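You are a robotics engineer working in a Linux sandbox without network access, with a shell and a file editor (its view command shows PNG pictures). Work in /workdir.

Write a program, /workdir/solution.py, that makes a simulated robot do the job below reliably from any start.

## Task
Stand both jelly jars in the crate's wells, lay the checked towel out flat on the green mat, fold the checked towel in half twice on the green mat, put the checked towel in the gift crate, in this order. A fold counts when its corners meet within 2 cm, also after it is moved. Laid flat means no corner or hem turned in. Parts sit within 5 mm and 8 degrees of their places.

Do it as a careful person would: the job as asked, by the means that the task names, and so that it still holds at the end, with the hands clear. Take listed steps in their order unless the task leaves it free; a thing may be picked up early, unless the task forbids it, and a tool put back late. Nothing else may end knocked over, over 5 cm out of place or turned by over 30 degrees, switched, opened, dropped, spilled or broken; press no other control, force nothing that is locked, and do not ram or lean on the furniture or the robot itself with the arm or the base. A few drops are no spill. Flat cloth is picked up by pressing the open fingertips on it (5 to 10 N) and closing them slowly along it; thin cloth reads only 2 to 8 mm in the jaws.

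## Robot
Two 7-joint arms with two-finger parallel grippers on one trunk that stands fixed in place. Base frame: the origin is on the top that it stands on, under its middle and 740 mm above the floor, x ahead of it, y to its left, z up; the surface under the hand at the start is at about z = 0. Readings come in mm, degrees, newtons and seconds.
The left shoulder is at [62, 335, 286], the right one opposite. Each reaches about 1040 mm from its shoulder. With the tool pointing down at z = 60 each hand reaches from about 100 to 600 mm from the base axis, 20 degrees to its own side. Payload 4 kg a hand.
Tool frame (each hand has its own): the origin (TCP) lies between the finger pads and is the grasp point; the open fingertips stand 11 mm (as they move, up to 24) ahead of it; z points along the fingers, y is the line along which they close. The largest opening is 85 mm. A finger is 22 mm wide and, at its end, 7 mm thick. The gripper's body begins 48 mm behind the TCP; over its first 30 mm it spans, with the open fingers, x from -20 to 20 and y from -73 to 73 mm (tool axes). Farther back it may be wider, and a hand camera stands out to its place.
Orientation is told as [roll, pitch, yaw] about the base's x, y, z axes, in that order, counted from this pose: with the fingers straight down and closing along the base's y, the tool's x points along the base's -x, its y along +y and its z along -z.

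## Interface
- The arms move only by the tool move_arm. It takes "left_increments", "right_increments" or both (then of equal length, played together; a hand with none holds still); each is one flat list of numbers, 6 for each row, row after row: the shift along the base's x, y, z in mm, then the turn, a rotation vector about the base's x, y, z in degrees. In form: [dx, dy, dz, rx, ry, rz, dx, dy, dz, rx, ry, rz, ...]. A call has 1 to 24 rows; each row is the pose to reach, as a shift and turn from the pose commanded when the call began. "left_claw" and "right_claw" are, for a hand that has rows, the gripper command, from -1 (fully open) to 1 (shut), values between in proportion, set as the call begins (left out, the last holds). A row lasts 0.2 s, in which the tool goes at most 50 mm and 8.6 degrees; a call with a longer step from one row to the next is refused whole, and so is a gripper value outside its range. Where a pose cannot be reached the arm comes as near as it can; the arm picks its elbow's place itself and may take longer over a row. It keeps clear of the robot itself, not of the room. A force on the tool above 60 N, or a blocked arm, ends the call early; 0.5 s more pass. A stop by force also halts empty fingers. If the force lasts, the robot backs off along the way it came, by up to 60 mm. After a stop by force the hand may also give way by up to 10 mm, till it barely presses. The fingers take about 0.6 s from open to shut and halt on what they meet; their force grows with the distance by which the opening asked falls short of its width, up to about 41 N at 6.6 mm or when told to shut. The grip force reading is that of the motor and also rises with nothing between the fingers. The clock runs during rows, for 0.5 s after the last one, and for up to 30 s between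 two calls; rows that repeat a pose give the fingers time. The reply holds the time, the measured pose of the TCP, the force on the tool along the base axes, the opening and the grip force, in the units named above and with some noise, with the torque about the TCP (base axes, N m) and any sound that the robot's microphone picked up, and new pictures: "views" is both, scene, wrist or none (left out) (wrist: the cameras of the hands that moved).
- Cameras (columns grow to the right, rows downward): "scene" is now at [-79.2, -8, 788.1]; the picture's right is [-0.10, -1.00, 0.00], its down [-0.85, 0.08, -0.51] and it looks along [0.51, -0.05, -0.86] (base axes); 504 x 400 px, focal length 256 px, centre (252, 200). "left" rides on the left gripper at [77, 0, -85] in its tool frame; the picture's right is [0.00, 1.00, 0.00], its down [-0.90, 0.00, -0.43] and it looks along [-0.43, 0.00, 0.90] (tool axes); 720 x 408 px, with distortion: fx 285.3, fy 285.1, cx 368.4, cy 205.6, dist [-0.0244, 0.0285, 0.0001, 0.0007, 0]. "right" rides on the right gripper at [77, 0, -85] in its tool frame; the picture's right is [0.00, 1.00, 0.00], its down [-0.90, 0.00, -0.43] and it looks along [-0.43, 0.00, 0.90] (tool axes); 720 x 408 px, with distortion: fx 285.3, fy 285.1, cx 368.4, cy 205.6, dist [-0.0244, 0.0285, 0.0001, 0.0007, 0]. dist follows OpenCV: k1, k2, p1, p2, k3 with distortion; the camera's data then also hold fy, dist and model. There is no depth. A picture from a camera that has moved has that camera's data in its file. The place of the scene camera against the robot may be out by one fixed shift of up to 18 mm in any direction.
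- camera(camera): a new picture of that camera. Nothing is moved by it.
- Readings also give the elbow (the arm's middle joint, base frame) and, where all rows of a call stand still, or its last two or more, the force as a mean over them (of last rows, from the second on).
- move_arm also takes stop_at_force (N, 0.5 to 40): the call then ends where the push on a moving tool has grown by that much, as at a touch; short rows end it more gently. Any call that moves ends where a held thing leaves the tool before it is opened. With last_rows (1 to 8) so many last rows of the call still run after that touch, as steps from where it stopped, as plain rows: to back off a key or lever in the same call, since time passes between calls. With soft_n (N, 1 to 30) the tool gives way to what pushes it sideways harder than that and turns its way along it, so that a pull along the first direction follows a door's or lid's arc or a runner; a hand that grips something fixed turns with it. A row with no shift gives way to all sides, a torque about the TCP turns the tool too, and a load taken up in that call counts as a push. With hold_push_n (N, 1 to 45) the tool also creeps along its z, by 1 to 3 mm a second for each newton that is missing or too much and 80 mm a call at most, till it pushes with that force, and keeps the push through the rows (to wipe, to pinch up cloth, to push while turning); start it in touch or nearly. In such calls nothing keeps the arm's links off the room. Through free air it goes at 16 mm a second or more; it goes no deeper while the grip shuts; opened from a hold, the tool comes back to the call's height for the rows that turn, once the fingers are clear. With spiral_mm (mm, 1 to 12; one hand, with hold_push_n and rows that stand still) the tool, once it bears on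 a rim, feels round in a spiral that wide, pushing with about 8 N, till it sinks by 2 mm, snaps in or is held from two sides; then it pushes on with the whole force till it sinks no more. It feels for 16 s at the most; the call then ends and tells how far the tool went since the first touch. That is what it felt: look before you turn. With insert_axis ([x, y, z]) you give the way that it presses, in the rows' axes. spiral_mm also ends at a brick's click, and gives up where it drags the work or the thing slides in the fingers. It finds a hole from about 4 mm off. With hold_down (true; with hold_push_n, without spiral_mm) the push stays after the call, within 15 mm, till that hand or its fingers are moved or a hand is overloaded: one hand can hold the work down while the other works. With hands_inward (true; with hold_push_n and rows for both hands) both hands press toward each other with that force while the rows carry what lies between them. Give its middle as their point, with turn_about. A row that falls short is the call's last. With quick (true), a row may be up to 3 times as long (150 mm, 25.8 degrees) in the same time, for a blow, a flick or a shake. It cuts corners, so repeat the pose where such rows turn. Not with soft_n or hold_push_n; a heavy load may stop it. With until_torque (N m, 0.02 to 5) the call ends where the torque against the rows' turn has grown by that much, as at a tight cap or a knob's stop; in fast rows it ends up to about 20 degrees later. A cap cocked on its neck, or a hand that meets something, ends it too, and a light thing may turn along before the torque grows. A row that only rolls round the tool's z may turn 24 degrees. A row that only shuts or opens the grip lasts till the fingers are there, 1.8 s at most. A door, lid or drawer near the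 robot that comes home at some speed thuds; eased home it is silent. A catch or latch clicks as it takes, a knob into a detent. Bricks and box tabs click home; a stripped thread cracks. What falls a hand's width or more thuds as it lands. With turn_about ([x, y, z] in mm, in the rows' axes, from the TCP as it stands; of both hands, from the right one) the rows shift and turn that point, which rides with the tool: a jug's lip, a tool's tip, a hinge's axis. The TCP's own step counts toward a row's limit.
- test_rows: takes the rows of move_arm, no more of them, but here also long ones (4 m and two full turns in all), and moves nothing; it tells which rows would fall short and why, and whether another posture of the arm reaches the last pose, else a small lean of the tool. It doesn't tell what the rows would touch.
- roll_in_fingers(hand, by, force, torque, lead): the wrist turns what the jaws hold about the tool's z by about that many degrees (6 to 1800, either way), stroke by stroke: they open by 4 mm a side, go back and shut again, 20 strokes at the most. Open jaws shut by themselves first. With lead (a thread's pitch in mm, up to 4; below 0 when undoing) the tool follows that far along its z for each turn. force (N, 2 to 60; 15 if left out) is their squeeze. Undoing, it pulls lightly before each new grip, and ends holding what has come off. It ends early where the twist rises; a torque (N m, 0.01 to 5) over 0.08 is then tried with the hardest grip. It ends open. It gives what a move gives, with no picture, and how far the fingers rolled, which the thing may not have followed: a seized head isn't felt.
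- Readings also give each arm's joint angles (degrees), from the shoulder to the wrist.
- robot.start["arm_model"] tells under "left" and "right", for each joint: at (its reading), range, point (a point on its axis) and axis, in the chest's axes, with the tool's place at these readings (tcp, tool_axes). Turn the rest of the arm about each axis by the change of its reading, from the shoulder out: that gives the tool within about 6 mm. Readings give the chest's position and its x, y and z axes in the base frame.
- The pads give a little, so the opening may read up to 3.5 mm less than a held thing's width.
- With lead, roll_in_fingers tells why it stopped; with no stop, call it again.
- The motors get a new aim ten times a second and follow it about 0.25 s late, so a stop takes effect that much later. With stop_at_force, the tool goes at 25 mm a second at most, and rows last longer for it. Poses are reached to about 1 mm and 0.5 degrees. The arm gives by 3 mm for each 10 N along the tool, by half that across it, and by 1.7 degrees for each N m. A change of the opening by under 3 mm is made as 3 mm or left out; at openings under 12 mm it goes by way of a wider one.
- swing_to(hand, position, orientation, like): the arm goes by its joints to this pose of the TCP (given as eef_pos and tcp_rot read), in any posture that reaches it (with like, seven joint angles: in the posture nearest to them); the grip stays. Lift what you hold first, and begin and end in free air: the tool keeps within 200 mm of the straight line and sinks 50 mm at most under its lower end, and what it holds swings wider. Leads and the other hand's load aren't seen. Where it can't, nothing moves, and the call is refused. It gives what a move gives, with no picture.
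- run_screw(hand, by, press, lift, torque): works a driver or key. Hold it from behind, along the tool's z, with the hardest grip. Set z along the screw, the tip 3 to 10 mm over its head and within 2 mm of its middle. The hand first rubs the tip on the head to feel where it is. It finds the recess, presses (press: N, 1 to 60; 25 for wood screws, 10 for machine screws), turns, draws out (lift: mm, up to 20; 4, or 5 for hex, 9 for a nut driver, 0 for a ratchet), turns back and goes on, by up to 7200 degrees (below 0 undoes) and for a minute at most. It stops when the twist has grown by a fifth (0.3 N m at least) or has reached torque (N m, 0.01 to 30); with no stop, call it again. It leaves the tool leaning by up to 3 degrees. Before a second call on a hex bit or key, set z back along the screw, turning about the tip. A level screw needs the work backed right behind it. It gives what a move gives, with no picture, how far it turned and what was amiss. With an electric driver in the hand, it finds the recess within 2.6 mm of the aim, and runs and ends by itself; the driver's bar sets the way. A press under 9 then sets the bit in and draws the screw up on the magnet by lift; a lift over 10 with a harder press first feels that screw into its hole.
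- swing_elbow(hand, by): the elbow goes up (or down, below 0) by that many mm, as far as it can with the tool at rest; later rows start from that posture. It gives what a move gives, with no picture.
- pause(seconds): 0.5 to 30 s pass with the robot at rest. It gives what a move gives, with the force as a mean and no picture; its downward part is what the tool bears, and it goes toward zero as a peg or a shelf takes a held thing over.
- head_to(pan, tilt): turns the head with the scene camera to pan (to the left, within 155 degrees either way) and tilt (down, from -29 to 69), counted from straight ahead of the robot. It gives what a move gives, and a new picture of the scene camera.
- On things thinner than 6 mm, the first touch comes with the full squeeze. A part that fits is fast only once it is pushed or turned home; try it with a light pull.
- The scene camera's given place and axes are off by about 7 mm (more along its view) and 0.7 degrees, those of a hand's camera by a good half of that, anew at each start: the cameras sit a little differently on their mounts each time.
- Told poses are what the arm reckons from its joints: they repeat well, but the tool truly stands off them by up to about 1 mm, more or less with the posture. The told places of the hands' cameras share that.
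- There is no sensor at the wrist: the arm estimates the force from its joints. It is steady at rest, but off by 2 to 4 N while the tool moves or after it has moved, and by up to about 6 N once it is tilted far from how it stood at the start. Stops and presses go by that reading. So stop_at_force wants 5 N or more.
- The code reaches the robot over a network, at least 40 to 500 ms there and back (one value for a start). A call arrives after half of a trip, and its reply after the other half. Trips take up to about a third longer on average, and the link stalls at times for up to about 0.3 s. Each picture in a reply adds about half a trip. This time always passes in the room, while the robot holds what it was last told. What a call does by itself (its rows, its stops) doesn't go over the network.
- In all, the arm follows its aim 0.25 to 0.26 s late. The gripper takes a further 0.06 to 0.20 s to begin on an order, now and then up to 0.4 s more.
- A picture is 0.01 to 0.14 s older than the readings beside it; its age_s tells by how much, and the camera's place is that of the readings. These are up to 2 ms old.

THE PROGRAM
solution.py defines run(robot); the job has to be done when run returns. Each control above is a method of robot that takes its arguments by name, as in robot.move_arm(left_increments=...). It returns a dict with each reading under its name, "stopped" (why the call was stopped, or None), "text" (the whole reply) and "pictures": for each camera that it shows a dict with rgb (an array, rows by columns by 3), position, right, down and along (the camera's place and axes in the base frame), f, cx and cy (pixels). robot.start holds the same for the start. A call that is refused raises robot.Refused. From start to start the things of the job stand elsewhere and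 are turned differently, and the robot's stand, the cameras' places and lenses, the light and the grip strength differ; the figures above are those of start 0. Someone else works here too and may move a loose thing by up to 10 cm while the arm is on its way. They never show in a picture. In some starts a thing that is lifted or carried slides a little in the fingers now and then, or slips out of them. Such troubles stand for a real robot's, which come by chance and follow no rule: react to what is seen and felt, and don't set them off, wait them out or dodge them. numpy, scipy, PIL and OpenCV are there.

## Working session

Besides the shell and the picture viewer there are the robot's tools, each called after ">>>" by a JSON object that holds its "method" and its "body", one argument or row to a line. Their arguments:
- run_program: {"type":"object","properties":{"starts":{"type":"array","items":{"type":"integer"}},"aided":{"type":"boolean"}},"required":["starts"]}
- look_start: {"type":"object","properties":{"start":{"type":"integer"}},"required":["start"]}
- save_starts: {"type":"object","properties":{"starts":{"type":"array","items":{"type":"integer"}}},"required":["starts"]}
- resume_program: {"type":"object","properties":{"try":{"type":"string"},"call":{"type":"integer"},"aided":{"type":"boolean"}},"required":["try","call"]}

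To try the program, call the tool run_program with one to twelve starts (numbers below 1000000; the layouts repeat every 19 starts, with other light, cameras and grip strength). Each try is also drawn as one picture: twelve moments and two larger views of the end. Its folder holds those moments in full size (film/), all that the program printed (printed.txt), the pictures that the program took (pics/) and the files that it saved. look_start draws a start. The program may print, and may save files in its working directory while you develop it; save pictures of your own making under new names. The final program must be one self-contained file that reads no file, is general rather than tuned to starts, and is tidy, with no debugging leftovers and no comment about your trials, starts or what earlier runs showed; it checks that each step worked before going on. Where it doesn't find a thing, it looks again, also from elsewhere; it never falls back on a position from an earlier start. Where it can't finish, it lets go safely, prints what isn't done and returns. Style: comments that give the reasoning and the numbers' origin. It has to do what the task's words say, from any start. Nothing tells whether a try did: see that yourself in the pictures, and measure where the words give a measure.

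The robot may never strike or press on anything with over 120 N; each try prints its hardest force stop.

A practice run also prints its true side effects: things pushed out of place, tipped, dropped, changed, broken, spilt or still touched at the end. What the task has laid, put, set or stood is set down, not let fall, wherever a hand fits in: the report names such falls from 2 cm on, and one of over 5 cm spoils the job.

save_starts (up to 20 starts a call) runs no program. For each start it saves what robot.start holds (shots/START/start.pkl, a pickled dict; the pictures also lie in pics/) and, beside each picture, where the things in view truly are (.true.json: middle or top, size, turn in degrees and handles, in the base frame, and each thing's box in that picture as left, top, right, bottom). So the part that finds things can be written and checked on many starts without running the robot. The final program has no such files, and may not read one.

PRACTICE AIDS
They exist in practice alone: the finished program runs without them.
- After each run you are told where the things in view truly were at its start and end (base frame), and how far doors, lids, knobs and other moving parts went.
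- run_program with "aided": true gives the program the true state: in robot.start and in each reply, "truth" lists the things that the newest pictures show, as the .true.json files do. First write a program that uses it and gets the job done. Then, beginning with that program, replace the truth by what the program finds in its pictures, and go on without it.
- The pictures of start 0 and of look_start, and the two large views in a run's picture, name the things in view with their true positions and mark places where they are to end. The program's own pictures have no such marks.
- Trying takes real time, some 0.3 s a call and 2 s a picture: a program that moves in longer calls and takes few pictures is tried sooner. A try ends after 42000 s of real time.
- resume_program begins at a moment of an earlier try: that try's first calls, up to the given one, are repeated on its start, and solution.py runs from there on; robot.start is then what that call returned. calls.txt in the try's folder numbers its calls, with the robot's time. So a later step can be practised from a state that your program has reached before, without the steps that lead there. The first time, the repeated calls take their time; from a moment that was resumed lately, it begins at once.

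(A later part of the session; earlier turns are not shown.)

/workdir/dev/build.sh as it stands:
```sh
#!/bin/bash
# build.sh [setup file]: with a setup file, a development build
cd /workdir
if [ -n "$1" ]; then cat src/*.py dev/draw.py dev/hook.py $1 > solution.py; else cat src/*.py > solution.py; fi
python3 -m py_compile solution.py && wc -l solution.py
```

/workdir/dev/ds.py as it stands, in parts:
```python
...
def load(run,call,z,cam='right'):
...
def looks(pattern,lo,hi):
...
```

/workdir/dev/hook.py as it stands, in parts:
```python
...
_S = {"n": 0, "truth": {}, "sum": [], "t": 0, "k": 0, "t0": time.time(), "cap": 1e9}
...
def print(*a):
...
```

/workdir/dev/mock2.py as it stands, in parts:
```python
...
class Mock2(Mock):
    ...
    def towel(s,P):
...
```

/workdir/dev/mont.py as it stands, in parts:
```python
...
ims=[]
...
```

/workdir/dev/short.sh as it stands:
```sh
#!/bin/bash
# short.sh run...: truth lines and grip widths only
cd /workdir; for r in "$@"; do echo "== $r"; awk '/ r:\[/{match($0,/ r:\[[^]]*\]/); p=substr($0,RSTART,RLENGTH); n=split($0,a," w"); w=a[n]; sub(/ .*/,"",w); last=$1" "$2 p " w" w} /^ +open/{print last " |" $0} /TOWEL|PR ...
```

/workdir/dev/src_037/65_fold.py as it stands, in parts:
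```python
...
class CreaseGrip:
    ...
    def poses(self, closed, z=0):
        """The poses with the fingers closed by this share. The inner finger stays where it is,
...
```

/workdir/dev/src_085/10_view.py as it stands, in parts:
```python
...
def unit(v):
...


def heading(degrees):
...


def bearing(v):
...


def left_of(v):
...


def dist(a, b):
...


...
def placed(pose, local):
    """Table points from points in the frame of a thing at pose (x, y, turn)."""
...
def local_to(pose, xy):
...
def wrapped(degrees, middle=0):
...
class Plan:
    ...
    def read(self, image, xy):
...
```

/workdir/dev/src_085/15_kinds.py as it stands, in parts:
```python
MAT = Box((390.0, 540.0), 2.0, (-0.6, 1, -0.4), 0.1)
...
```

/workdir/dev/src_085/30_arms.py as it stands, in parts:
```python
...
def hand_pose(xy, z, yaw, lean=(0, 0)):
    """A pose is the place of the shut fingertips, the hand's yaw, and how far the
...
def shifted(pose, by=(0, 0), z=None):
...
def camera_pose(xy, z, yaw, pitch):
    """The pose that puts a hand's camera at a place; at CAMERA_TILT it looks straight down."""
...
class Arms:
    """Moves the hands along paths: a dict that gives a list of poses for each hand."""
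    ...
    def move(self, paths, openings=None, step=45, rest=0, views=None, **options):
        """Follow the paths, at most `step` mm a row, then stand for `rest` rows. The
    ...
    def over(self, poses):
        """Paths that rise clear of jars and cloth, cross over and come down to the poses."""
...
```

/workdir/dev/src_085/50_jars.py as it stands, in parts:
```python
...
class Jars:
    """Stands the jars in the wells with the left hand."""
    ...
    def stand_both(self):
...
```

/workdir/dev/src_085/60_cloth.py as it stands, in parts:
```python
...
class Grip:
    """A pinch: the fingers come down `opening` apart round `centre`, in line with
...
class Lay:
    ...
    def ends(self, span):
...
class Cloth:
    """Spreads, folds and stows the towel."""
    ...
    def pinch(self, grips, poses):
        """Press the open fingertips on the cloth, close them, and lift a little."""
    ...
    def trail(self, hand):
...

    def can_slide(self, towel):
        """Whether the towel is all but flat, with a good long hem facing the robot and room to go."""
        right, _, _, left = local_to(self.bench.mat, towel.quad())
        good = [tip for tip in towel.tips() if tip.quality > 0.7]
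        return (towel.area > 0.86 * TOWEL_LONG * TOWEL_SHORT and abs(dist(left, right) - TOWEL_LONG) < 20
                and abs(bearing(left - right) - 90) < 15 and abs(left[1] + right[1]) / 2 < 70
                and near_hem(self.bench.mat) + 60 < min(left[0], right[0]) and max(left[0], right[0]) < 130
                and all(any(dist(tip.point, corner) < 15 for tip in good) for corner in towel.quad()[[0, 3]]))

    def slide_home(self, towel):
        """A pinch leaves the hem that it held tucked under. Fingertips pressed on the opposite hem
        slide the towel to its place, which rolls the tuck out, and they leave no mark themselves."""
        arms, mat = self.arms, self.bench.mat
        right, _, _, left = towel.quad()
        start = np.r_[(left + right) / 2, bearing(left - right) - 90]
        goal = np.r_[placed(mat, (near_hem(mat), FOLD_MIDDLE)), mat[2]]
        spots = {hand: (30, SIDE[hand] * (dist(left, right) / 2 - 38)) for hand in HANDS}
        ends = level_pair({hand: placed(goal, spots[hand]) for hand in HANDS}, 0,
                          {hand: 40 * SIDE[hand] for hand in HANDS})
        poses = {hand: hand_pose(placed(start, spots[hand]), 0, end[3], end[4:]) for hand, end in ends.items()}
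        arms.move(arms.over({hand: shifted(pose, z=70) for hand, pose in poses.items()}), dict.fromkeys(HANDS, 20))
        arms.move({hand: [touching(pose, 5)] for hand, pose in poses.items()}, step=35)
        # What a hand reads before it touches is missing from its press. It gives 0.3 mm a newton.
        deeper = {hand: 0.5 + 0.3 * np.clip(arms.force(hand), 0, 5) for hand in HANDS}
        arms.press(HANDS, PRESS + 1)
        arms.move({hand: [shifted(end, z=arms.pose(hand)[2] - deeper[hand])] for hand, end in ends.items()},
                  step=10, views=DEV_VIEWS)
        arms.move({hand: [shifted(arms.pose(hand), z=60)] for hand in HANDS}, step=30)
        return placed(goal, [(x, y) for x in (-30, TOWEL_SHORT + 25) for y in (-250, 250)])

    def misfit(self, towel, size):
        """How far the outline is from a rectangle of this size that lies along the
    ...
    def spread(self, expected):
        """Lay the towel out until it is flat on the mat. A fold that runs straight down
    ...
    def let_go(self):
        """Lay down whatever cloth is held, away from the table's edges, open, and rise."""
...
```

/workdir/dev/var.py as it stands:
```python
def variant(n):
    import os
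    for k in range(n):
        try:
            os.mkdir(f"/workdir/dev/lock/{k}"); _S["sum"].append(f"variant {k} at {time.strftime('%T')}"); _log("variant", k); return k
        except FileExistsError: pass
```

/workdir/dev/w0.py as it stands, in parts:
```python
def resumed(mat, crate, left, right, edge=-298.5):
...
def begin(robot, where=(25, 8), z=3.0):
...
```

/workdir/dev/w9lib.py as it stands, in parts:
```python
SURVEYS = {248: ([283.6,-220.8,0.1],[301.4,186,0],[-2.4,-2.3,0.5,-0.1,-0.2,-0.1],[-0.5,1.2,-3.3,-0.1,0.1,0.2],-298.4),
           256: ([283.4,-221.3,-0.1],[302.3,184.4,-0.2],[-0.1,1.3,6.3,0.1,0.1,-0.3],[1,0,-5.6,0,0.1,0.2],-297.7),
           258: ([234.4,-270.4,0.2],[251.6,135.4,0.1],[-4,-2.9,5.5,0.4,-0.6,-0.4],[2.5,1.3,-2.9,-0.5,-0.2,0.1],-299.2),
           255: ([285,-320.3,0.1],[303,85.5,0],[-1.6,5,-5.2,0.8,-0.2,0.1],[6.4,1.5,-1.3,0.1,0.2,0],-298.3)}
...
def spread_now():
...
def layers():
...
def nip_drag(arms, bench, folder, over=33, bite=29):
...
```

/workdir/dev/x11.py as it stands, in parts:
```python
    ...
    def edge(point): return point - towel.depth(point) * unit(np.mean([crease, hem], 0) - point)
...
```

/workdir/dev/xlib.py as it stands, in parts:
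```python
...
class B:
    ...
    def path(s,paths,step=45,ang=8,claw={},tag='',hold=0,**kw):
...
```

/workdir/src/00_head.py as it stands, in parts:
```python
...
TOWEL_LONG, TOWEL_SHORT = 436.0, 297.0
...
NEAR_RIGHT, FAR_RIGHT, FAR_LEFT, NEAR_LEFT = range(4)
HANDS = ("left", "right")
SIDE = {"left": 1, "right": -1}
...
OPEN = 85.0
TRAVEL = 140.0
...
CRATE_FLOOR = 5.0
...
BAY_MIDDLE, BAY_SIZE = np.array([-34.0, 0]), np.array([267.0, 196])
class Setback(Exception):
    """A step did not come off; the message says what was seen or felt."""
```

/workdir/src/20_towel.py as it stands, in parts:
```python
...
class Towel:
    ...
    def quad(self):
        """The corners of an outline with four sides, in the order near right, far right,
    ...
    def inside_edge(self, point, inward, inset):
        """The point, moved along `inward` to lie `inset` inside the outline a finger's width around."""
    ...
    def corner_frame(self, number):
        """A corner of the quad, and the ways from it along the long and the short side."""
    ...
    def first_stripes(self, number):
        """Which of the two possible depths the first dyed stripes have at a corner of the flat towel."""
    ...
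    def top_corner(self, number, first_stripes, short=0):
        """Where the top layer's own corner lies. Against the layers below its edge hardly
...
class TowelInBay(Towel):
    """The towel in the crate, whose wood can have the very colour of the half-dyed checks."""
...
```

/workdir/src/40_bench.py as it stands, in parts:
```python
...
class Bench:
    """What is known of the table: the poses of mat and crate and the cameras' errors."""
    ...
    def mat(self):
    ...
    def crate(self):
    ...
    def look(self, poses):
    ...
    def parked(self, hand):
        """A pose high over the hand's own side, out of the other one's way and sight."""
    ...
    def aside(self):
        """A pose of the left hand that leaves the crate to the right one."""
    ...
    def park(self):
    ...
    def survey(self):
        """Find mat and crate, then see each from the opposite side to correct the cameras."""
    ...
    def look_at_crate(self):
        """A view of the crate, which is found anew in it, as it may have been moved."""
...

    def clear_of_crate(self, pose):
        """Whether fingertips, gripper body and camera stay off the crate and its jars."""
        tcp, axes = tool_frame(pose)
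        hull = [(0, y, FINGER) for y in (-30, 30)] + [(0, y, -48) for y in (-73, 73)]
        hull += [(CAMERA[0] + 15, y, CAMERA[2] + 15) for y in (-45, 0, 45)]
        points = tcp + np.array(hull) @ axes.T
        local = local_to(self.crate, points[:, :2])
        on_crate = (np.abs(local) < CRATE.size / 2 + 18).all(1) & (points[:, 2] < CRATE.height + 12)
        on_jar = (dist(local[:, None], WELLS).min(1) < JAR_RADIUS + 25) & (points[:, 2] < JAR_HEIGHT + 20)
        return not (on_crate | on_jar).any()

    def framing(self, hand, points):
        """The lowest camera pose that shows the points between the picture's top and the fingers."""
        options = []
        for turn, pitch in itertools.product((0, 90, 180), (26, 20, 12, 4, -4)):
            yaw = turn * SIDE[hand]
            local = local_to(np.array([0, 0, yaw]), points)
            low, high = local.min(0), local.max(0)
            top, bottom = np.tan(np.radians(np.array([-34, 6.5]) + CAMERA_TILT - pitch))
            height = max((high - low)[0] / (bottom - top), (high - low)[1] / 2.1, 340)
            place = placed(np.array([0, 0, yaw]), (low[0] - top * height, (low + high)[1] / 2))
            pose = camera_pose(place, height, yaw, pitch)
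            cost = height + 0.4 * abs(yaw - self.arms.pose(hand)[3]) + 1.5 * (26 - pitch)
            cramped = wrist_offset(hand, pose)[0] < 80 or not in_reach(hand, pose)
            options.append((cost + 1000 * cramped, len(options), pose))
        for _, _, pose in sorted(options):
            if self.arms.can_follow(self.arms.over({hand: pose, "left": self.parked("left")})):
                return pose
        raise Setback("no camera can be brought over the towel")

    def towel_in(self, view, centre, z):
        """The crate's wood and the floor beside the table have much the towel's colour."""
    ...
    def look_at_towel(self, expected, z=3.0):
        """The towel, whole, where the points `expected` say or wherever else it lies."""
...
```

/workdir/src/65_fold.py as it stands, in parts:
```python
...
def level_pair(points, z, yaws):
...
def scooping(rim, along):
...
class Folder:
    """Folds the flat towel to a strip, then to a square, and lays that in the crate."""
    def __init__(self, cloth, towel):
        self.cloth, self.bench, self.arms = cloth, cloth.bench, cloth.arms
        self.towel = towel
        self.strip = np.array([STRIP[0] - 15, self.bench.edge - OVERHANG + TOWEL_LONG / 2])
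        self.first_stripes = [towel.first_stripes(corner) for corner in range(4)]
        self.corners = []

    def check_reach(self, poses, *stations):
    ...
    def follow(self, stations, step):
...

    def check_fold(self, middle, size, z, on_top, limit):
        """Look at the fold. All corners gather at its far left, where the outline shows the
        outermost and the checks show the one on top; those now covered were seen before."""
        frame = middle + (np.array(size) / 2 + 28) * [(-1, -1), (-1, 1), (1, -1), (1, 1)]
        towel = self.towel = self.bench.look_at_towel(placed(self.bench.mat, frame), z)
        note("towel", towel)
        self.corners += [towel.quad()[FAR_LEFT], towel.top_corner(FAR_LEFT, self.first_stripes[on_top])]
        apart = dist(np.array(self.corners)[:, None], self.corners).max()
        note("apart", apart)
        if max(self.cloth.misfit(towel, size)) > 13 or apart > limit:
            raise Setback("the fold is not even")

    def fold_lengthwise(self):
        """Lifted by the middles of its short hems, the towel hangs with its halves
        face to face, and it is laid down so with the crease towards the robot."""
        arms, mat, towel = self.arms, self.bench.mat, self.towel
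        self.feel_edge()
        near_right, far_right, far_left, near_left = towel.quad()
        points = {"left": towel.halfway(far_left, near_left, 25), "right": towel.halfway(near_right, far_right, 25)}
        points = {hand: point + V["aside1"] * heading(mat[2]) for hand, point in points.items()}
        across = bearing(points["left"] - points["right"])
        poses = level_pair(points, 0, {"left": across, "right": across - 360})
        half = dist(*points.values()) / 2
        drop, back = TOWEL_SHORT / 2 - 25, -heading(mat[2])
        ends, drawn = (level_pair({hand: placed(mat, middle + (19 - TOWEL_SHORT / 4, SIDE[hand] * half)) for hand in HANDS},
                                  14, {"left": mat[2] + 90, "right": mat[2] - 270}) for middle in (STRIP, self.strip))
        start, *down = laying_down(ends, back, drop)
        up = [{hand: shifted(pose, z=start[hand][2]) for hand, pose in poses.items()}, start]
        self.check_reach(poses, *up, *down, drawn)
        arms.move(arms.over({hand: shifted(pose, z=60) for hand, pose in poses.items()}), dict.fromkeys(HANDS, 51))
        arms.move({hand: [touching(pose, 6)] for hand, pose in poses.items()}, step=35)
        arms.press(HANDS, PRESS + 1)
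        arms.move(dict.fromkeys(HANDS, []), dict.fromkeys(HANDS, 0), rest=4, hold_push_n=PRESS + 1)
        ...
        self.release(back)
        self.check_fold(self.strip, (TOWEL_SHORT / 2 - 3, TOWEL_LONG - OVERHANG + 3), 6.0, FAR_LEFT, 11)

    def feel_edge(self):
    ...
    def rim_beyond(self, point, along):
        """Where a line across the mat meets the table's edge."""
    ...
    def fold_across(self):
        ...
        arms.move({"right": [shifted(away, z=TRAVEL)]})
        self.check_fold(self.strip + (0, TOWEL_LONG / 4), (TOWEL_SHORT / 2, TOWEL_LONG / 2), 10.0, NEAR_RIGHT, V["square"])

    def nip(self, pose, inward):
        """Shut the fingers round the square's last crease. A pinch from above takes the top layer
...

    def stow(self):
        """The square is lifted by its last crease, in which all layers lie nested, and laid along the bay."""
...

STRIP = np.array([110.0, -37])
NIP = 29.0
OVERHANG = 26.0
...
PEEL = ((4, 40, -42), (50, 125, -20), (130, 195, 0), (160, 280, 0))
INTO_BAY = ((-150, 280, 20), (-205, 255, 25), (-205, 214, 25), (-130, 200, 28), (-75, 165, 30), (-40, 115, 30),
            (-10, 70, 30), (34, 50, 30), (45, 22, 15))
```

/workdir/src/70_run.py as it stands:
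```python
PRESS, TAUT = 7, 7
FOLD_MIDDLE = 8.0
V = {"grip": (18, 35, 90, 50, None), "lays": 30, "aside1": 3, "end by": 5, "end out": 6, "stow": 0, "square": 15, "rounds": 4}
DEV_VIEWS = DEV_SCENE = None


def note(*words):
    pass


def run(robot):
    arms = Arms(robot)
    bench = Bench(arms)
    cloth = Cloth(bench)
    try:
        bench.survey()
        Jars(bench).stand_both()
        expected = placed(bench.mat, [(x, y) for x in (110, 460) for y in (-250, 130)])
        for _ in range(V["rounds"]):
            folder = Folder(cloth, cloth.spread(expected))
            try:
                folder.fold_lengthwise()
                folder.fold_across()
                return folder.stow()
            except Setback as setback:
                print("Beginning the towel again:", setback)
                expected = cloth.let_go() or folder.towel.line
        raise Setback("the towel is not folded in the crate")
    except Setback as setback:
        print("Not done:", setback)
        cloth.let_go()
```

View /workdir/view/m.png

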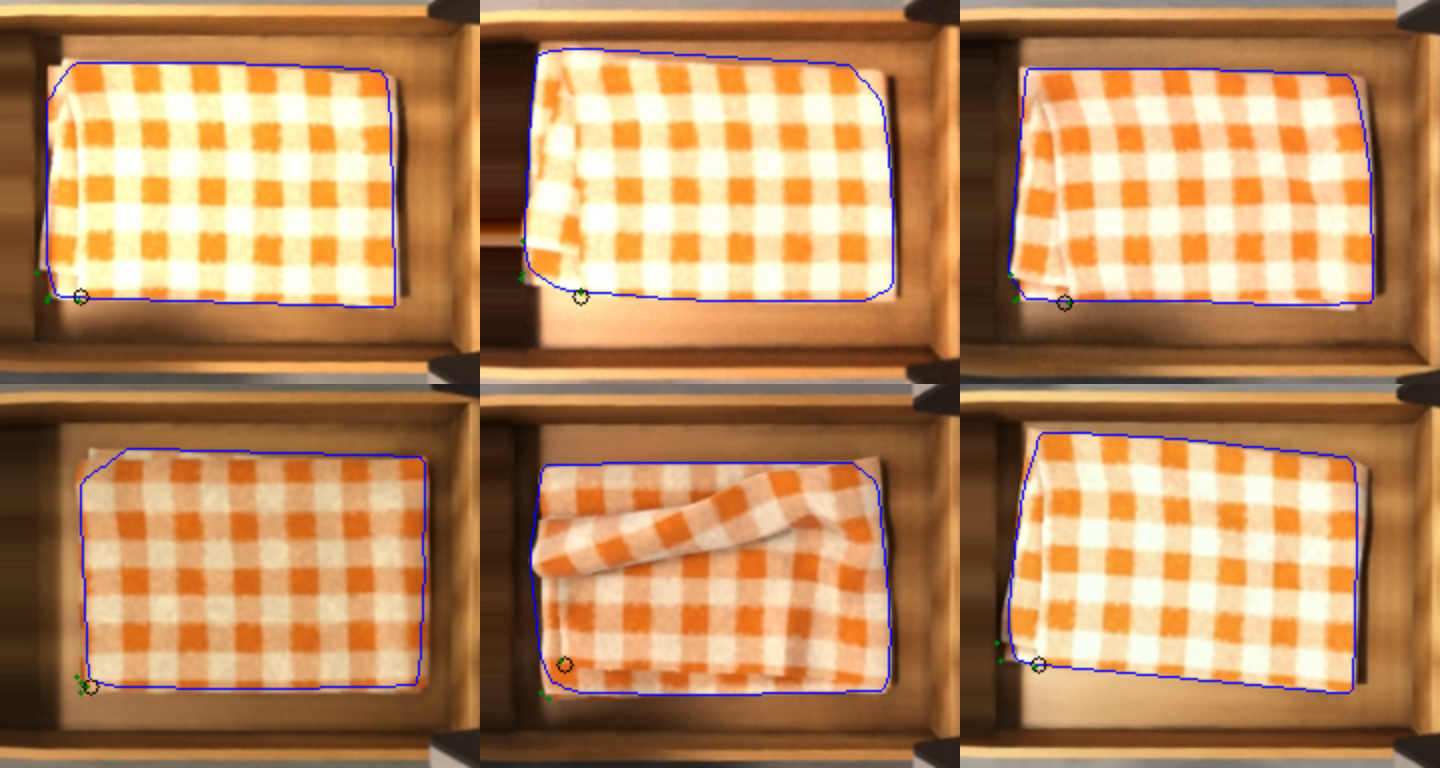

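```bash
cd /workdir && cp -r src dev/src_087 && python3 - <<'E'
s=open('src/65_fold.py').read()
a=s.index('    def check_fold'); b=s.index('    def fold_lengthwise')
s=s[:a]+'''    def look_on_mat(self, middle, size, z):
        frame = middle + (size / 2 + 28) * [(-1, -1), (-1, 1), (1, -1), (1, 1)]
        return self.bench.look_at_towel(placed(self.bench.mat, frame), z)

    def check_strip(self):
        """The outline shows the outermost of the corners that meet, and the checks show the one on top."""
        size = STRIP_SIZE - (0, OVERHANG)
        strip = self.towel = self.look_on_mat(self.strip, size, 6.0)
        note("towel", strip)
        self.covered = [strip.quad()[FAR_LEFT], strip.top_corner(FAR_LEFT, self.first_stripes[FAR_LEFT])]
        note("apart", dist(*self.covered))
        if max(self.cloth.misfit(strip, size)) > 13 or dist(*self.covered) > 11:
            raise Setback("the first fold is not even")

    def even_out(self, look, size, corner, floor, close, short=0, covered=()):
        """Look at the square, and stroke its top layer till that one's corner is `close` to
        the others: the outermost, and any that were seen before they were `covered`."""
        for strokes_left in (3, 2, 1, 0):
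            square = self.towel = look()
            note("towel", square)
            if square.area == 0 or max(self.cloth.misfit(square, size)) > 24:
                raise Setback("the square is out of shape")
            outer, ways = square.corner_frame(corner)
            # What the top layer lacks goes half into the square's length.
            short = max(short, 2 * (np.ptp(square.line @ ways[0]) - SQUARE_SIZE[1]))
            top = square.top_corner(corner, self.first_stripes[NEAR_RIGHT], short)
            others = np.array([outer + (2, 2) @ ways, *covered])
            note("top", top, "outer", outer, "short", short, "off", others.mean(0) - top)
            if dist(top, others.mean(0)) < close or not strokes_left:
                break
            self.stroke(top + (30, 40) @ ways, others.mean(0) - top, -ways[0], floor)
            short = (top - outer) @ ways[0] / 2
        corners = np.array([top, outer, *covered])
        note("apart", dist(corners[:, None], corners).max())
        if dist(corners[:, None], corners).max() > V["square"]:
            raise Setback("the square's corners do not meet")

    def stroke(self, spot, by, outward, floor):
        """Shut fingertips that bear lightly on the square draw its top layer alone along."""
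        arms = self.arms
        pose = level_pair({"right": spot}, floor + 12, {"right": wrapped(bearing(outward) + 90, -130)})["right"]
        arms.move(arms.over({"right": shifted(pose, z=60), "left": self.bench.aside()}), {"right": 0})
        arms.move({"right": [pose]}, step=25)
        arms.move({"right": []}, rest=4, hold_push_n=V["stroke"])
        arms.move({"right": [shifted(arms.pose("right"), by)]}, step=6, views=DEV_VIEWS)
        arms.move({"right": [shifted(arms.pose("right"), z=60)]}, step=25)

'''+s[b:]
s=s.replace("        self.check_fold(self.strip, (TOWEL_SHORT / 2 - 3, TOWEL_LONG - OVERHANG + 3), 6.0, FAR_LEFT, 11)\n","        self.check_strip()\n")
s=s.replace("        self.corners = []\n","        self.covered = []\n")
s=s.replace('''        self.check_fold(self.strip + (0, TOWEL_LONG / 4), (TOWEL_SHORT / 2, TOWEL_LONG / 2), 10.0, NEAR_RIGHT, V["square"])
''','''        self.even_out(lambda: self.look_on_mat(self.strip + (0, TOWEL_LONG / 4), SQUARE_SIZE, 10.0),
                      SQUARE_SIZE, FAR_LEFT, MAT.height, 10, covered=self.covered)
''')
a=s.index('    def stow'); b=s.index('STRIP = np.array')
s=s[:a]+'''    def draw_to_edge(self):
        """Draw the square by its last crease until that stands out over the table's edge.
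        The nip lets the lower layers lag by up to 30 mm, so the left camera watches their end."""
        bench, arms, square = self.bench, self.arms, self.towel
        near, far, *hem = square.quad()
        inward, along = left_of(unit(far - near)), heading(bench.mat[2] + 90)
        apex = square.inside_edge((near + far) / 2, inward, 0)
        length = dist(apex, square.inside_edge(np.mean(hem, 0), -inward, 0))
        rim = self.rim_beyond(apex, along)
        pose = level_pair({"right": apex + NIP * inward}, 0, {"right": bearing(inward) - 270})["right"]
        end = hand_pose(rim + (NIP - SQUARE_OVERHANG) * along, 12, bearing(along) - 270)
        wanted = rim + (length - SQUARE_OVERHANG) * along
        self.check_reach({"right": pose}, {"right": [end]})
        self.nip(pose, inward)
        self.follow([{"right": [shifted(arms.pose("right"), z=12), end]}], 16)
        arms.move(arms.over({"left": camera_pose(wanted + 80 * along, 300, bearing(along), 35)}),
                  {"left": OPEN}, rest=1, views="wrist")
        seen = bench.towel_in(bench.view("left"), wanted, 8.0)
        if seen.area == 0:
            raise Setback("the square has not come along")
        lag = (seen.inside_edge(wanted, -along, 0) - wanted) @ along
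        note("lag", lag, "length", length)
        end = shifted(end, -lag * along)
        self.follow([{"right": [end]}], 10)
        arms.move({"right": [shifted(end, -14 * along)]}, {"right": 36}, rest=2, views=DEV_VIEWS)
        arms.move(arms.over({"left": bench.parked("left"), "right": shifted(arms.pose("right"), z=TRAVEL)}))
        size = SQUARE_SIZE - (0, SQUARE_OVERHANG)
        middle = local_to(bench.mat, wanted - SQUARE_SIZE[1] / 2 * along)
        self.even_out(lambda: self.look_on_mat(middle, SQUARE_SIZE, 10.0), size, FAR_LEFT, MAT.height, 6, lag + 8)

    def stow(self):
        """The square is lifted by its last crease, in which all layers lie nested, and laid along the bay."""
        bench, arms = self.bench, self.arms
        along = heading(bench.mat[2] + 90)
        rim = self.rim_beyond(self.towel.quad()[[NEAR_RIGHT, FAR_RIGHT]].mean(0), along)
        bench.look_at_crate()
        bench.park()
        arms.move(arms.over({"left": bench.aside()}))
        ahead = heading(bench.crate[2])
        scoop = scooping(rim, along)
        up = [hand_pose(rim + on * along, z, scoop[0][3], lean * along) for on, z, lean in PEEL]
        down = [hand_pose(placed(bench.crate, (x, 0)), z, bench.crate[2] - 90, lean * ahead) for x, z, lean in INTO_BAY]
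        self.check_reach({"right": scoop[0]}, {"right": scoop + up + down})
        self.scoop(rim, along)
        self.follow([{"right": up}], 20)
        self.follow([{"right": down[:3]}], 22)
        self.follow([{"right": down[3:7]}], 16)
        self.follow([{"right": down[7:]}], 12)
        arms.move({"right": [shifted(arms.pose("right"), 8 * ahead)]}, {"right": 30}, rest=2)
        arms.move({"right": [shifted(arms.pose("right"), z=TRAVEL)]}, step=25, views=DEV_VIEWS)
        self.even_out(bench.look_in_bay, SQUARE_SIZE[::-1], NEAR_LEFT, CRATE_FLOOR, 8)


STRIP_SIZE = np.array([TOWEL_SHORT / 2 - 3, TOWEL_LONG + 3])
SQUARE_SIZE = np.array([TOWEL_SHORT / 2, TOWEL_LONG / 2 + 3])
SQUARE_OVERHANG = 31.0
'''+s[b:]
s=s.replace("(-10, 70, 30), (34, 50, 30), (45, 22, 15))","(-12, 70, 30), (30, 50, 30), (41, 22, 15))")
open('src/65_fold.py','w').write(s)

s=open('src/40_bench.py').read()
s=s.replace('''    def clear_of_crate(''','''    def look_in_bay(self):
        """What lies of the towel in the crate. From here the bay just fits between the picture's top and the fingers."""
        bay = np.r_[placed(self.crate, BAY_MIDDLE), self.crate[2]]
        view = self.look({"right": camera_pose(placed(bay, (32, 0)), 315, bay[2], 20), "left": self.aside()})["right"]
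        return TowelInBay(view, bay[:2], CRATE_FLOOR + 8, bay)

    def clear_of_crate(''')
open('src/40_bench.py','w').write(s)

s=open('src/60_cloth.py').read()
s=s.replace('''        options = []
        for yaws in itertools.product(*(self.grips''','''        options = []
        if abs(self.turn) > 115:  # the arms would have to cross
            return options
        for yaws in itertools.product(*(self.grips''')
s=s.replace('''    def can_slide(''','''    def clear_bay(self):
        """Take the towel back out of the crate, if that is where it lies."""
        arms, bench = self.arms, self.bench
        if bench.look_in_bay().area == 0:
            bench.park()
            return None
        grip = Grip(placed(bench.crate, BAY_MIDDLE), heading(bench.crate[2]), 48, 0)
        self.pinch({"right": grip}, level_pair({"right": grip.centre}, 0, {"right": bench.crate[2] - 90}))
        arms.move({"right": [shifted(arms.pose("right"), z=TOWEL_LONG)]}, step=35)
        arms.move({"right": [hand_pose((420, bench.mat[1] + 60), TOWEL_LONG, -90)]}, step=35)
        return self.trail("right")

    def can_slide(''')
s=s.replace('''        ends = level_pair({hand: placed(goal, spots[hand]) for hand in HANDS}, 0,
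''','''        ends = level_pair({hand: placed(goal, (30, SIDE[hand] * (TOWEL_LONG / 2 - 33))) for hand in HANDS}, 0,
''')
s=s.replace('''        arms.move({hand: [shifted(end, z=arms.pose(hand)[2] - deeper[hand])] for hand, end in ends.items()},
                  step=10, views=DEV_VIEWS)
''','''        # The hands part a little, first of all: a slack hem catches on the mat and rolls under.
        taut = {hand: shifted(poses[hand], placed(start, (30, SIDE[hand] * (TOWEL_LONG / 2 - 36))) - poses[hand][:2])
                for hand in HANDS}
        arms.move({hand: [shifted(pose, z=arms.pose(hand)[2] - deeper[hand]) for pose in (taut[hand], end)]
                   for hand, end in ends.items()}, step=10, views=DEV_VIEWS)
''')
open('src/60_cloth.py','w').write(s)

open('src/70_run.py','w').write('''PRESS, TAUT = 7, 7
FOLD_MIDDLE = 8.0
V = {"grip": (18, 35, 90, 50, None), "lays": 30, "aside1": 3, "end by": 5, "end out": 6, "square": 15, "rounds": 5, "stroke": 3.5}
DEV_VIEWS = DEV_SCENE = None


def note(*words):
    pass


def fold_into_crate(cloth):
    """Spread, fold and stow the towel; whatever does not come off is begun anew from wherever it then lies."""
    bench = cloth.bench
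    expected = placed(bench.mat, [(x, y) for x in (110, 460) for y in (-250, 130)])
    for rounds_left in reversed(range(V["rounds"])):
        folder = Folder(cloth, cloth.spread(expected))
        try:
            for step in (folder.fold_lengthwise, folder.fold_across, folder.draw_to_edge, folder.stow):
                step()
            return
        except Setback as setback:
            if not rounds_left:
                raise
            print("Beginning the towel again:", setback)
            expected = cloth.let_go() or step == folder.stow and cloth.clear_bay() or folder.towel.line


def run(robot):
    bench = Bench(Arms(robot))
    jars, cloth = Jars(bench), Cloth(bench)
    try:
        bench.survey()
        jars.stand_both()
        fold_into_crate(cloth)
        bench.park()
        jars.stand_both()
    except Setback as setback:
        print("Not done:", setback)
    cloth.let_go()
''')
E
cat dev/draw.py dev/mock2.py | head -80
cat > dev/w9.py <<'E'
def setup(k):
    global DEV_VIEWS, DEV_SCENE
    DEV_VIEWS, DEV_SCENE = "wrist", None
    resumed(*SURVEYS[248])
def _run(robot):
    arms, bench, cloth, folder = begin(robot, (95, 0), 10.0)
    folder.first_stripes = [np.array(FS)] * 4
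    folder.draw_to_edge()
    try: folder.stow()
    except Setback as s: print("stow", s)
    _S["sum"].append(f"END {spread_now():.0f}")
    cloth.let_go()
    t = bench.look_at_towel(cloth.clear_bay()); note("towel", t)
E
python3 - <<'E'
import sys; sys.path.insert(0,'/workdir/dev'); from ds import *
for run in ['087_start248']:
    flat=[x for x in looks(run,.96,2)][-1]; ft,c,_=load(run,flat[1],3.); print(ft.first_stripes(0))
    open('/workdir/dev/w9.py','a').write(f"FS = {ft.first_stripes(0).tolist()}\n")
E
dev/build.sh "dev/var.py dev/w0.py dev/w9lib.py dev/w9.py"
```

```text
def draw(t,truth=(),marks=()):
    im=t.plan.rgb[...,::-1].astype(np.uint8).transpose(1,0,2)[::-1,::-1].copy(); H,W=im.shape[:2]
    def px(xy):
        i=np.round((np.array(xy[:2])-t.plan.low)/t.plan.step).astype(int); return (int(W-1-i[1]),int(H-1-i[0]))
    if t.area:
        for q,w,n in zip(t.line,t.hem,left_of(t.tangent)):
            cv2.line(im,px(q),px(q-n*(1+10*abs(w))),(0,0,0) if abs(w)<.55 else (0,255,0) if w>0 else (255,0,255),1)
        for p in t.tips():
            cv2.circle(im,px(p.point),3,(0,0,255),-1)
            for h in p.hems: cv2.line(im,px(p.point),px(p.point+40*h),(255,0,0),2)
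            if p.quality: cv2.putText(im,f'{p.quality:.1f}',px(p.point+25*p.inward),0,.5,(0,0,0),2)
        for (s,a,b),c in zip(ranked_pairs(t),((255,255,0),(160,120,0))):
            cv2.line(im,px(a.point),px(b.point),c,1); cv2.putText(im,f'{s:.0f}',px((a.point+b.point)/2),0,.45,c,2)
    for i,q in enumerate(truth): cv2.circle(im,px(q),6,(255,255,255),1); cv2.putText(im,str(i),px(np.array(q[:2])+[6,-6]),0,.45,(255,0,0),1)
    for q in marks: cv2.drawMarker(im,px(q),(0,0,0),cv2.MARKER_CROSS,9,2)
    return im
import sys; sys.path.insert(0,'/workdir/dev'); from mock import *
import cv2
def rot(a): a=np.radians(a); return np.array([[np.cos(a),-np.sin(a)],[np.sin(a),np.cos(a)]])
class Mock2(Mock):
    def __init__(s,k,script):
        super().__init__(k); T=s.start['truth']
        s.M=np.array([t for t in T if 'mat' in t['name']][0]['top'][:2]); s.C=s.M+[18,405]
        s.J=[np.array([*t['centre'][:2],82.]) for t in T if 'jar' in t['name']]; s.held=None
        s.heap=np.array([t for t in T if 'towel' in t['name']][0]['corners'])[:,:2]; s.script=script; s.stage=0; s.cloth=False
        s.hook=Mock2.after
    def towel(s,P):
        if s.stage==0:
            m=np.array([cv2.pointPolygonTest(s.heap.astype(np.float32),(0,0),False)]); img=np.zeros((400,400),np.uint8)
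            cv2.fillPoly(img,[((s.heap+[0,800])/3).astype(np.int32)],1); i=np.clip(((P+[0,800])/3).astype(int),0,399)
            return img[i[...,1],i[...,0]]>0,P@rot(33)
        c,a,size=s.script[min(s.stage,len(s.script))-1]; L=(P-s.M-c)@rot(a)+np.array(size)/2
        return ((L>0)&(L<size)).all(-1),np.minimum(L,size-L)
    def render(s,st,h):
        p=dict(s.start['pictures'][h])
        if h=='scene': return p
        R=Rot.from_euler('xyz',st[h+'_tcp_rot'],degrees=True).as_matrix()@R0
        p['position']=np.array(st[h+'_eef_pos'])+R@[77,0,-85]
        for k,v in(('right',[0,1,0]),('down',[-.9026,0,-.4305]),('along',[-.4305,0,.9026])): p[k]=R@v
        p['dist']=[0]*5; u,v=np.meshgrid(np.arange(720),np.arange(408))
        ray=((u-p['cx'])/p['f'])[...,None]*p['right']+((v-p['cy'])/p['fy'])[...,None]*p['down']+p['along']
        at=lambda z:p['position'][:2]+ray[...,:2]*((z-p['position'][2])/np.minimum(ray[...,2:],-.01))
        im=np.zeros((408,720,3))+130; im[at(0)[...,1]<s.M[1]-300]=(150,110,70)
        im[(np.abs(at(2)-s.M)<[195,270]).all(-1)]=(100,135,85)
        im[(np.abs(at(40)-s.C)<[173.5,104]).all(-1)]=(220,160,95)
        m,L=s.towel(at(3)); d=((L-22.7)%36<18).sum(-1)
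        im[m]=np.array([(245,230,200),(245,190,140),(240,140,50)])[d[m]]
        for j in s.J:
            r=np.linalg.norm(at(j[2])-j[:2],axis=-1); im[r<25.5]=(200,150,50); im[r<21]=(245,240,230)
        p['rgb']=cv2.GaussianBlur(im,(0,0),.7).astype(np.uint8); return p
    def after(s,st,k):
        st['stopped']=None
        for h in('left','right'):
            if h+'_increments' not in k: continue
            P=np.array(st[h+'_eef_pos'])
            if k.get(h+'_claw')==1:
                near=[j for j in s.J if np.linalg.norm(j[:2]-P[:2])<10]
                if near: s.held=near[0]; st[h+'_grip_width']=55.7
                else: s.cloth=True; st[h+'_grip_width']=6.0
            elif h+'_claw' in k:
                if s.held is not None: s.held[2]=87; s.held=None
                if s.cloth: s.cloth=False; s.stage+=1
            if h=='left' and s.held is not None: s.held[:]=P+[0,0,18]
        if k.get('stop_at_force')==6: st['stopped']='touch'; st['right_eef_pos']=list(np.array(st['right_eef_pos'])-[0,12,0])
        if abs(k.get('left_claw',0)-.53)<.01 and 'hold_push_n' not in k: s.stage+=1
        if k.get('views') in('wrist','both'): st['pictures']={h:s.render(st,h) for h in('left','right') if h+'_increments' in k}
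    def camera(s,camera):
        st=dict(s.st); st['pictures']={camera:s.render(st,camera)}; return st
    def test_rows(s,**k):
        for h in('left','right'):
            if h+'_increments' not in k: continue
            rows=np.array(k[h+'_increments']).reshape(-1,6); assert len(rows)<=24
        return {'text':'every row is in reach'}
if __name__=='__main__':
    for k in map(int,sys.argv[1:]):
        m=load(); F=(297,436)
        r=Mock2(k,[((110,20),85,F),((160,0),3,F),((60,10),-3,F),((24,10),2,F),((95,-105),0,(148,436)),((95,4),0,(148,218)),((-16,405),90,(148,218))])
        r.script[2]=((60,10),-3,F); del r.script[2]
        m.run(r); print(os.getcwd())
[11.  -4.5]
2080 solution.py
```

>>> {"method": "resume_program", "body": {
  "try": "087_start248",
  "call": 149,
  "aided": true
}}

```text
start 248: the program ran to its end; ended at 549 s after 70 calls; force stops 0; side effects: none; picture: runs/094_start248/film.png
truly, at the start (base frame, mm): cactus jelly jar middle [537.0, 324.0, 41.0], turned -132.0 degrees; cactus jelly jar middle [447.0, 370.0, 41.0], turned 177.0 degrees; checked towel middle [593.0, -257.0, 26.0], its own corners [[711.0, -332.0, 23.0], [637.0, -345.0, 1.0], [519.0, -190.0, 2.0], [674.0, -308.0, 37.0]], 19% lying open; green mat top [285.0, -220.0, 2.0], turned 90.0 degrees; gift crate top [269.0, 185.0, 5.0], turned 90.0 degrees; gift crate middle [303.0, 185.0, 20.0], turned 90.0 degrees
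truly, at the end (base frame, mm): cactus jelly jar middle [438.0, 118.0, 46.0], turned -131.0 degrees; cactus jelly jar middle [438.0, 252.0, 46.0], turned 172.0 degrees; checked towel middle [505.0, -179.0, 16.0], its own corners [[437.0, -227.0, 14.0], [548.0, -104.0, 3.0], [371.0, -118.0, 3.0], [374.0, -224.0, 7.0]], 32% lying open; green mat top [285.0, -220.0, 2.0], turned 90.0 degrees; gift crate top [268.0, 185.0, 5.0], turned 90.0 degrees; gift crate middle [302.0, 185.0, 20.0], turned 90.0 degrees
0.24 | 0.21[5,18,17,6] | 0.21[11,8,12,5] | 0.22[15,9,9,5] | 0.28[8,8,8,8] | END 11 | 0.30 | sim 549s wall 1190s
```

```bash
cd /workdir; dev/short.sh 094_start248 | cut -c1-170; python3 dev/mont.py view/m.png 3 0.6 runs/094_start248/t0[2-6]*.png runs/094_start248/p*draw_to_edge_left.png
```

```text
== 094_start248
TOWEL 0 area 0.24 top 18.0 own [[444,-104,5],[444,-111,9],[439,-105,3],[443,-109,3]] max 10
7 draw_to_edge.nip r:[378. -287.9 9.8 -180.1 -0.6 -8.9] w2.8 | top 36.0 own [[444,-99,5],[445,-109,9],[439,-102,3],[443,-105,4]] max 11
NOTE nipped 2.8
8 draw_to_edge r:[371.6 -523. 8.4 -179.9 0.7 0.4] w2.8 | top 36.0 own [[430,-322,6],[432,-339,9],[430,-323,3],[434,-326,4]] max 17
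8 draw_to_edge r:[371.6 -523. 8.4 -179.9 0.7 0.4] w2.8 | top 36.0 own [[430,-322,6],[432,-339,9],[430,-323,3],[434,-326,4]] max 17
NOTE lag 10.00993294267366 length 218.83619794894344
10 draw_to_edge r:[375.3 -531.6 11.1 -179.8 0.2 -0.1] w2.8 | top 38.0 own [[430,-330,6],[432,-347,9],[430,-330,3],[434,-333,4]] max 18
11 draw_to_edge r:[375.1 -545.2 11.8 -179.8 0.2 -0.1] w36.0 | top 21.0 own [[430,-330,6],[432,-347,9],[429,-330,3],[434,-333,4]] max 18
TOWEL 15 area 0.21 top 21.0 own [[430,-330,6],[432,-347,9],[429,-330,3],[434,-333,4]] max 18
NOTE quad [[298.0,-519.0],[445.0,-519.0],[432.0,-331.0],[284.0,-338.0]] sides [147.1 189.1 147.7 181.4] lacking [2.1 2.9 3.7 3.8] area 0.947
NOTE top [430.2 -347.4] outer [431.8 -330.6] short 18.009932942673657 off [-0.3 14.7]
19 even_out.stroke r:[392.6 -367.2 6.6 -176.1 -0.3 0.6] w0.0 | top 15.0 own [[429,-322,4],[432,-335,15],[430,-329,3],[434,-332,4]] max 17
TOWEL 23 area 0.21 top 14.0 own [[429,-322,5],[431,-333,10],[430,-329,3],[434,-332,4]] max 12
NOTE quad [[298.0,-519.0],[445.0,-519.0],[431.0,-320.0],[283.0,-340.0]] sides [147. 199.6 149.2 179.8] lacking [2.4 2.7 6.7 2.2] area 0.969
NOTE top [428.7 -334.3] outer [431.3 -320.1] short 8.339574039995448 off [0.8 11.9]
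27 even_out.stroke r:[391.1 -358.5 7.1 -175.8 0.2 0.5] w0.0 | top 22.0 own [[430,-318,5],[431,-324,16],[430,-329,3],[434,-332,4]] max 15
TOWEL 31 area 0.22 top 21.0 own [[430,-318,5],[431,-324,11],[430,-329,3],[434,-332,4]] max 15
NOTE quad [[299.0,-519.0],[445.0,-519.0],[430.0,-317.0],[284.0,-334.0]] sides [146.2 202.3 147.7 185.5] lacking [2.4 2.5 4.4 1.8] area 0.993
NOTE top [428.9 -323.5] outer [430.3 -317.5] short 6.963710236999302 off [-0.5 3.8]
NOTE apart 6.212535901924905
37 stow.scoop r:[371.3 -496.5 -14.6 -179.8 0.5 -51.9] w66.4 | top 21.0 own [[430,-318,5],[431,-324,11],[430,-329,3],[434,-332,4]] max 15
38 stow.scoop r:[372. -496.3 26.9 -180. -0.1 -51.8] w66.4 | top 26.0 own [[430,-318,5],[431,-324,11],[430,-329,3],[434,-332,4]] max 15
43 stow.scoop r:[372.8 -520.5 7. -179.7 -0.2 -52.2] w4.3 | top 24.0 own [[431,-323,4],[432,-330,11],[429,-331,3],[434,-334,4]] max 11
NOTE scooped 4.3
44 stow r:[371.8 -360.4 277.7 -180. -0.1 0.1] w4.1 | top 305.0 own [[431,-342,79],[436,-327,90],[428,-369,86],[422,-361,81]] max 43
46 stow r:[96.1 186.5 212.7 -89.9 24.8 -0.1] w4.1 | top 237.0 own [[87,237,12],[83,244,24],[109,217,17],[95,218,15]] max 38
47 stow r:[290.3 186.2 70.8 -90.3 29.9 -0.2] w4.1 | top 94.0 own [[136,253,14],[141,254,17],[145,252,6],[139,246,7]] max 13
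48 stow r:[342.3 186.6 24.1 -89.9 15.2 -0.1] w4.3 | top 50.0 own [[158,250,7],[163,251,13],[167,249,6],[161,243,6]] max 11
50 stow r:[349.6 186.3 139.8 -89.9 15.2 0. ] w30.4 | top 22.0 own [[158,250,7],[163,251,13],[167,249,6],[161,243,6]] max 11
TOWEL 51 area 0.28 top 22.0 own [[158,250,7],[163,251,13],[167,249,6],[161,243,6]] max 11
NOTE quad [[167.0,103.0],[377.0,89.0],[380.0,253.0],[156.0,249.0]] sides [210.7 164. 223.5 146. ] lacking [4.7 8.9 3.8 8. ] area 1.095
NOTE top [162.6 249.2] outer [156.2 248.7] short 4.281732407531308 off [-4.3 -2.5]
NOTE apart 6.434189159814021
TOWEL 69 area 0.30 top 49.0 own [[437,-227,14],[548,-104,3],[371,-118,3],[374,-224,7]] max 211
```

View /workdir/view/m.png

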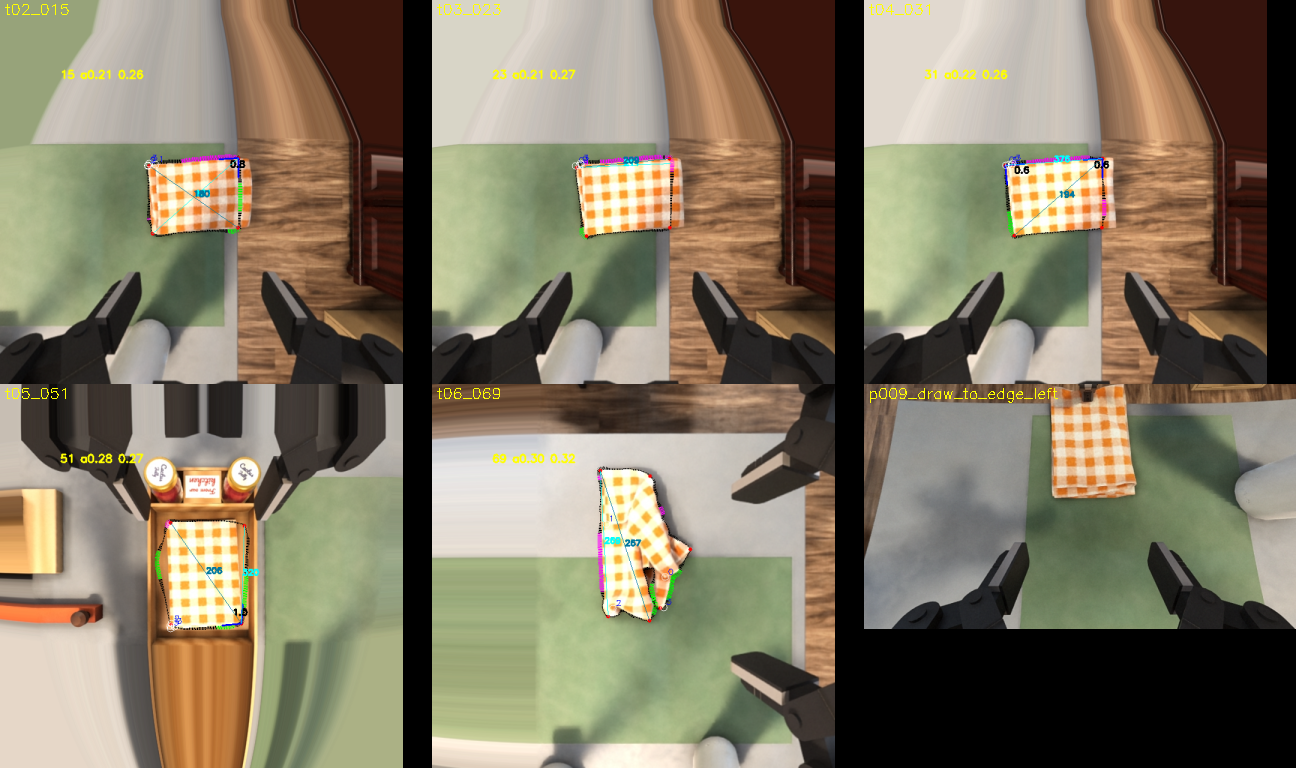

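```bash
cd /workdir && grep -E "stroke" runs/094_start248/log.txt | cut -c1-150; grep -E "^1[0-4] " runs/093_start248/log.txt | cut -c1-150; cp dev/w9.py dev/w10.py; cat > dev/w9.py <<'E'
def setup(k):
    global DEV_VIEWS, DEV_SCENE
    DEV_VIEWS, DEV_SCENE = None, None
    resumed(*SURVEYS[248])
def light(arms, by, back, inset=(30, 40)):
    c = layers(); spot = c[3, :2] - inset[::-1]
    pose = hand_pose(spot, 14, -180)
    arms.move({"right": [shifted(arms.pose("right"), z=35), shifted(pose, z=35), pose]}, {"right": 0}, step=30)
    arms.move({"right": []}, rest=4, hold_push_n=5)
    z0 = arms.pose("right")[2]
    arms.move({"right": [shifted(arms.pose("right"), z=z0 + back)]}, rest=1)
    z1 = arms.pose("right")[2]
    arms.move({"right": [shifted(arms.pose("right"), (0, by))]}, step=6)
    z2 = arms.pose("right")[2]
    arms.move({"right": [shifted(arms.pose("right"), z=35)]}, step=30, views="wrist")
    d = layers() - c
    _S["sum"].append(f"by{by} back{back} z {z0:.1f} {z1:.1f} {z2:.1f} dy {d[:, 1].astype(int).tolist()} rel {(layers()[:, 1] - layers()[0, 1]).astype(int).tolist()}")
    return d[3, 1]
def _run(robot):
    arms, bench, cloth, folder = begin(robot, (95, 0), 10.0)
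    rim, along, end = nip_drag(arms, bench, folder, over=41)
    arms.move({"right": [shifted(end, -14 * along)]}, {"right": 36}, rest=2, views="wrist")
    for back in (5, 4, 3.2, 2.4, 1.6, 0.8, 0):
        if light(arms, 14, back) > 5: light(arms, -14, back)
E
dev/build.sh "dev/var.py dev/w0.py dev/w9lib.py dev/w9.py"
```

```text
16 even_out.stroke t 412.1 {'right_claw': 1.0}  l:[431.1 526.3 300.   89.8  -0.   -0. ] F[-1.0, -1.0, -0.7] w85.3  q[-41  16 -17   5 113] r:[ 392.4 -3
17 even_out.stroke t 413.3   r:[ 391.8 -379.5   14.  -176.    -0.1    0.3] F[2.0, -1.2, -2.8] w0.0  q[-27  35 -25  37 -24]
18 even_out.stroke t 414.9 {'hold_push_n': 3.5}  r:[ 392.5 -380.     6.5 -176.    -0.2    0.4] F[1.5, -0.3, 3.2] w0.0 [0.02, 0.11] q[-26  36 -24  38 -
19 even_out.stroke t 416.1   r:[ 392.6 -367.2    6.6 -176.1   -0.3    0.6] F[2.0, -6.6, 6.7] w0.0  q[-23  36 -23  38 -28]
20 even_out.stroke t 417.4   r:[ 392.4 -365.2   58.1 -176.    -0.2    0.4] F[0.4, -0.5, -1.3] w0.0  q[-30  29 -32  30 -20]
24 even_out.stroke t 429.1 {'right_claw': 1.0}  l:[431.8 525.7 300.2  90.2  -0.1  -0. ] F[-1.2, -2.8, 1.0] w85.3  q[-39  16 -15   4 113] r:[ 391.7 -36
25 even_out.stroke t 430.2   r:[ 390.6 -369.9   14.3 -175.8    0.2    0.3] F[1.1, -1.0, -0.6] w0.0  q[-25  35 -25  36 -25]
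26 even_out.stroke t 431.9 {'hold_push_n': 3.5}  r:[ 390.2 -369.9    7.1 -175.8    0.2    0.4] F[2.0, -1.1, 1.9] w0.0 [0.24, 0.07] q[-24  36 -23  37 -
27 even_out.stroke t 432.9   r:[ 391.1 -358.5    7.1 -175.8    0.2    0.5] F[1.5, -3.9, 3.1] w0.0  q[-21  36 -23  37 -28]
28 even_out.stroke t 434.2   r:[ 391.3 -357.6   60.2 -175.8    0.1    0.4] F[2.5, -2.7, -1.1] w0.0  q[-28  29 -32  29 -20]
10 stroke t 396.8 {'right_claw': 1.0}  r:[ 380.3 -372.    50.2 -179.8    0.1   -0.4] F[2.3, -0.7, -1.6] w0.0  q[-31  30 -31  30 -22]
11 stroke t 397.9   r:[ 379.2 -373.9   13.6 -179.9   -0.1    0.1] F[0.1, -1.1, -0.7] w0.0  q[-25  34 -23  36 -28]
12 stroke t 399.5 {'hold_push_n': 3}  r:[ 379.9 -374.     7.  -179.9   -0.2    0.1] F[1.3, -2.3, -0.9] w0.0 [0.14, 0.0] q[-24  35 -22  37 -29]
13 stroke t 400.8   r:[ 379.8 -359.4    7.2 -179.9   -0.2    0.3] F[-0.5, -2.1, 0.6] w0.0  q[-21  35 -21  36 -31]
14 stroke t 402.1   r:[ 379.6 -358.9   59.8 -179.9   -0.2    0.2] F[0.9, -2.1, -1.7] w0.0  q[-28  28 -31  28 -23]
2090 solution.py
```

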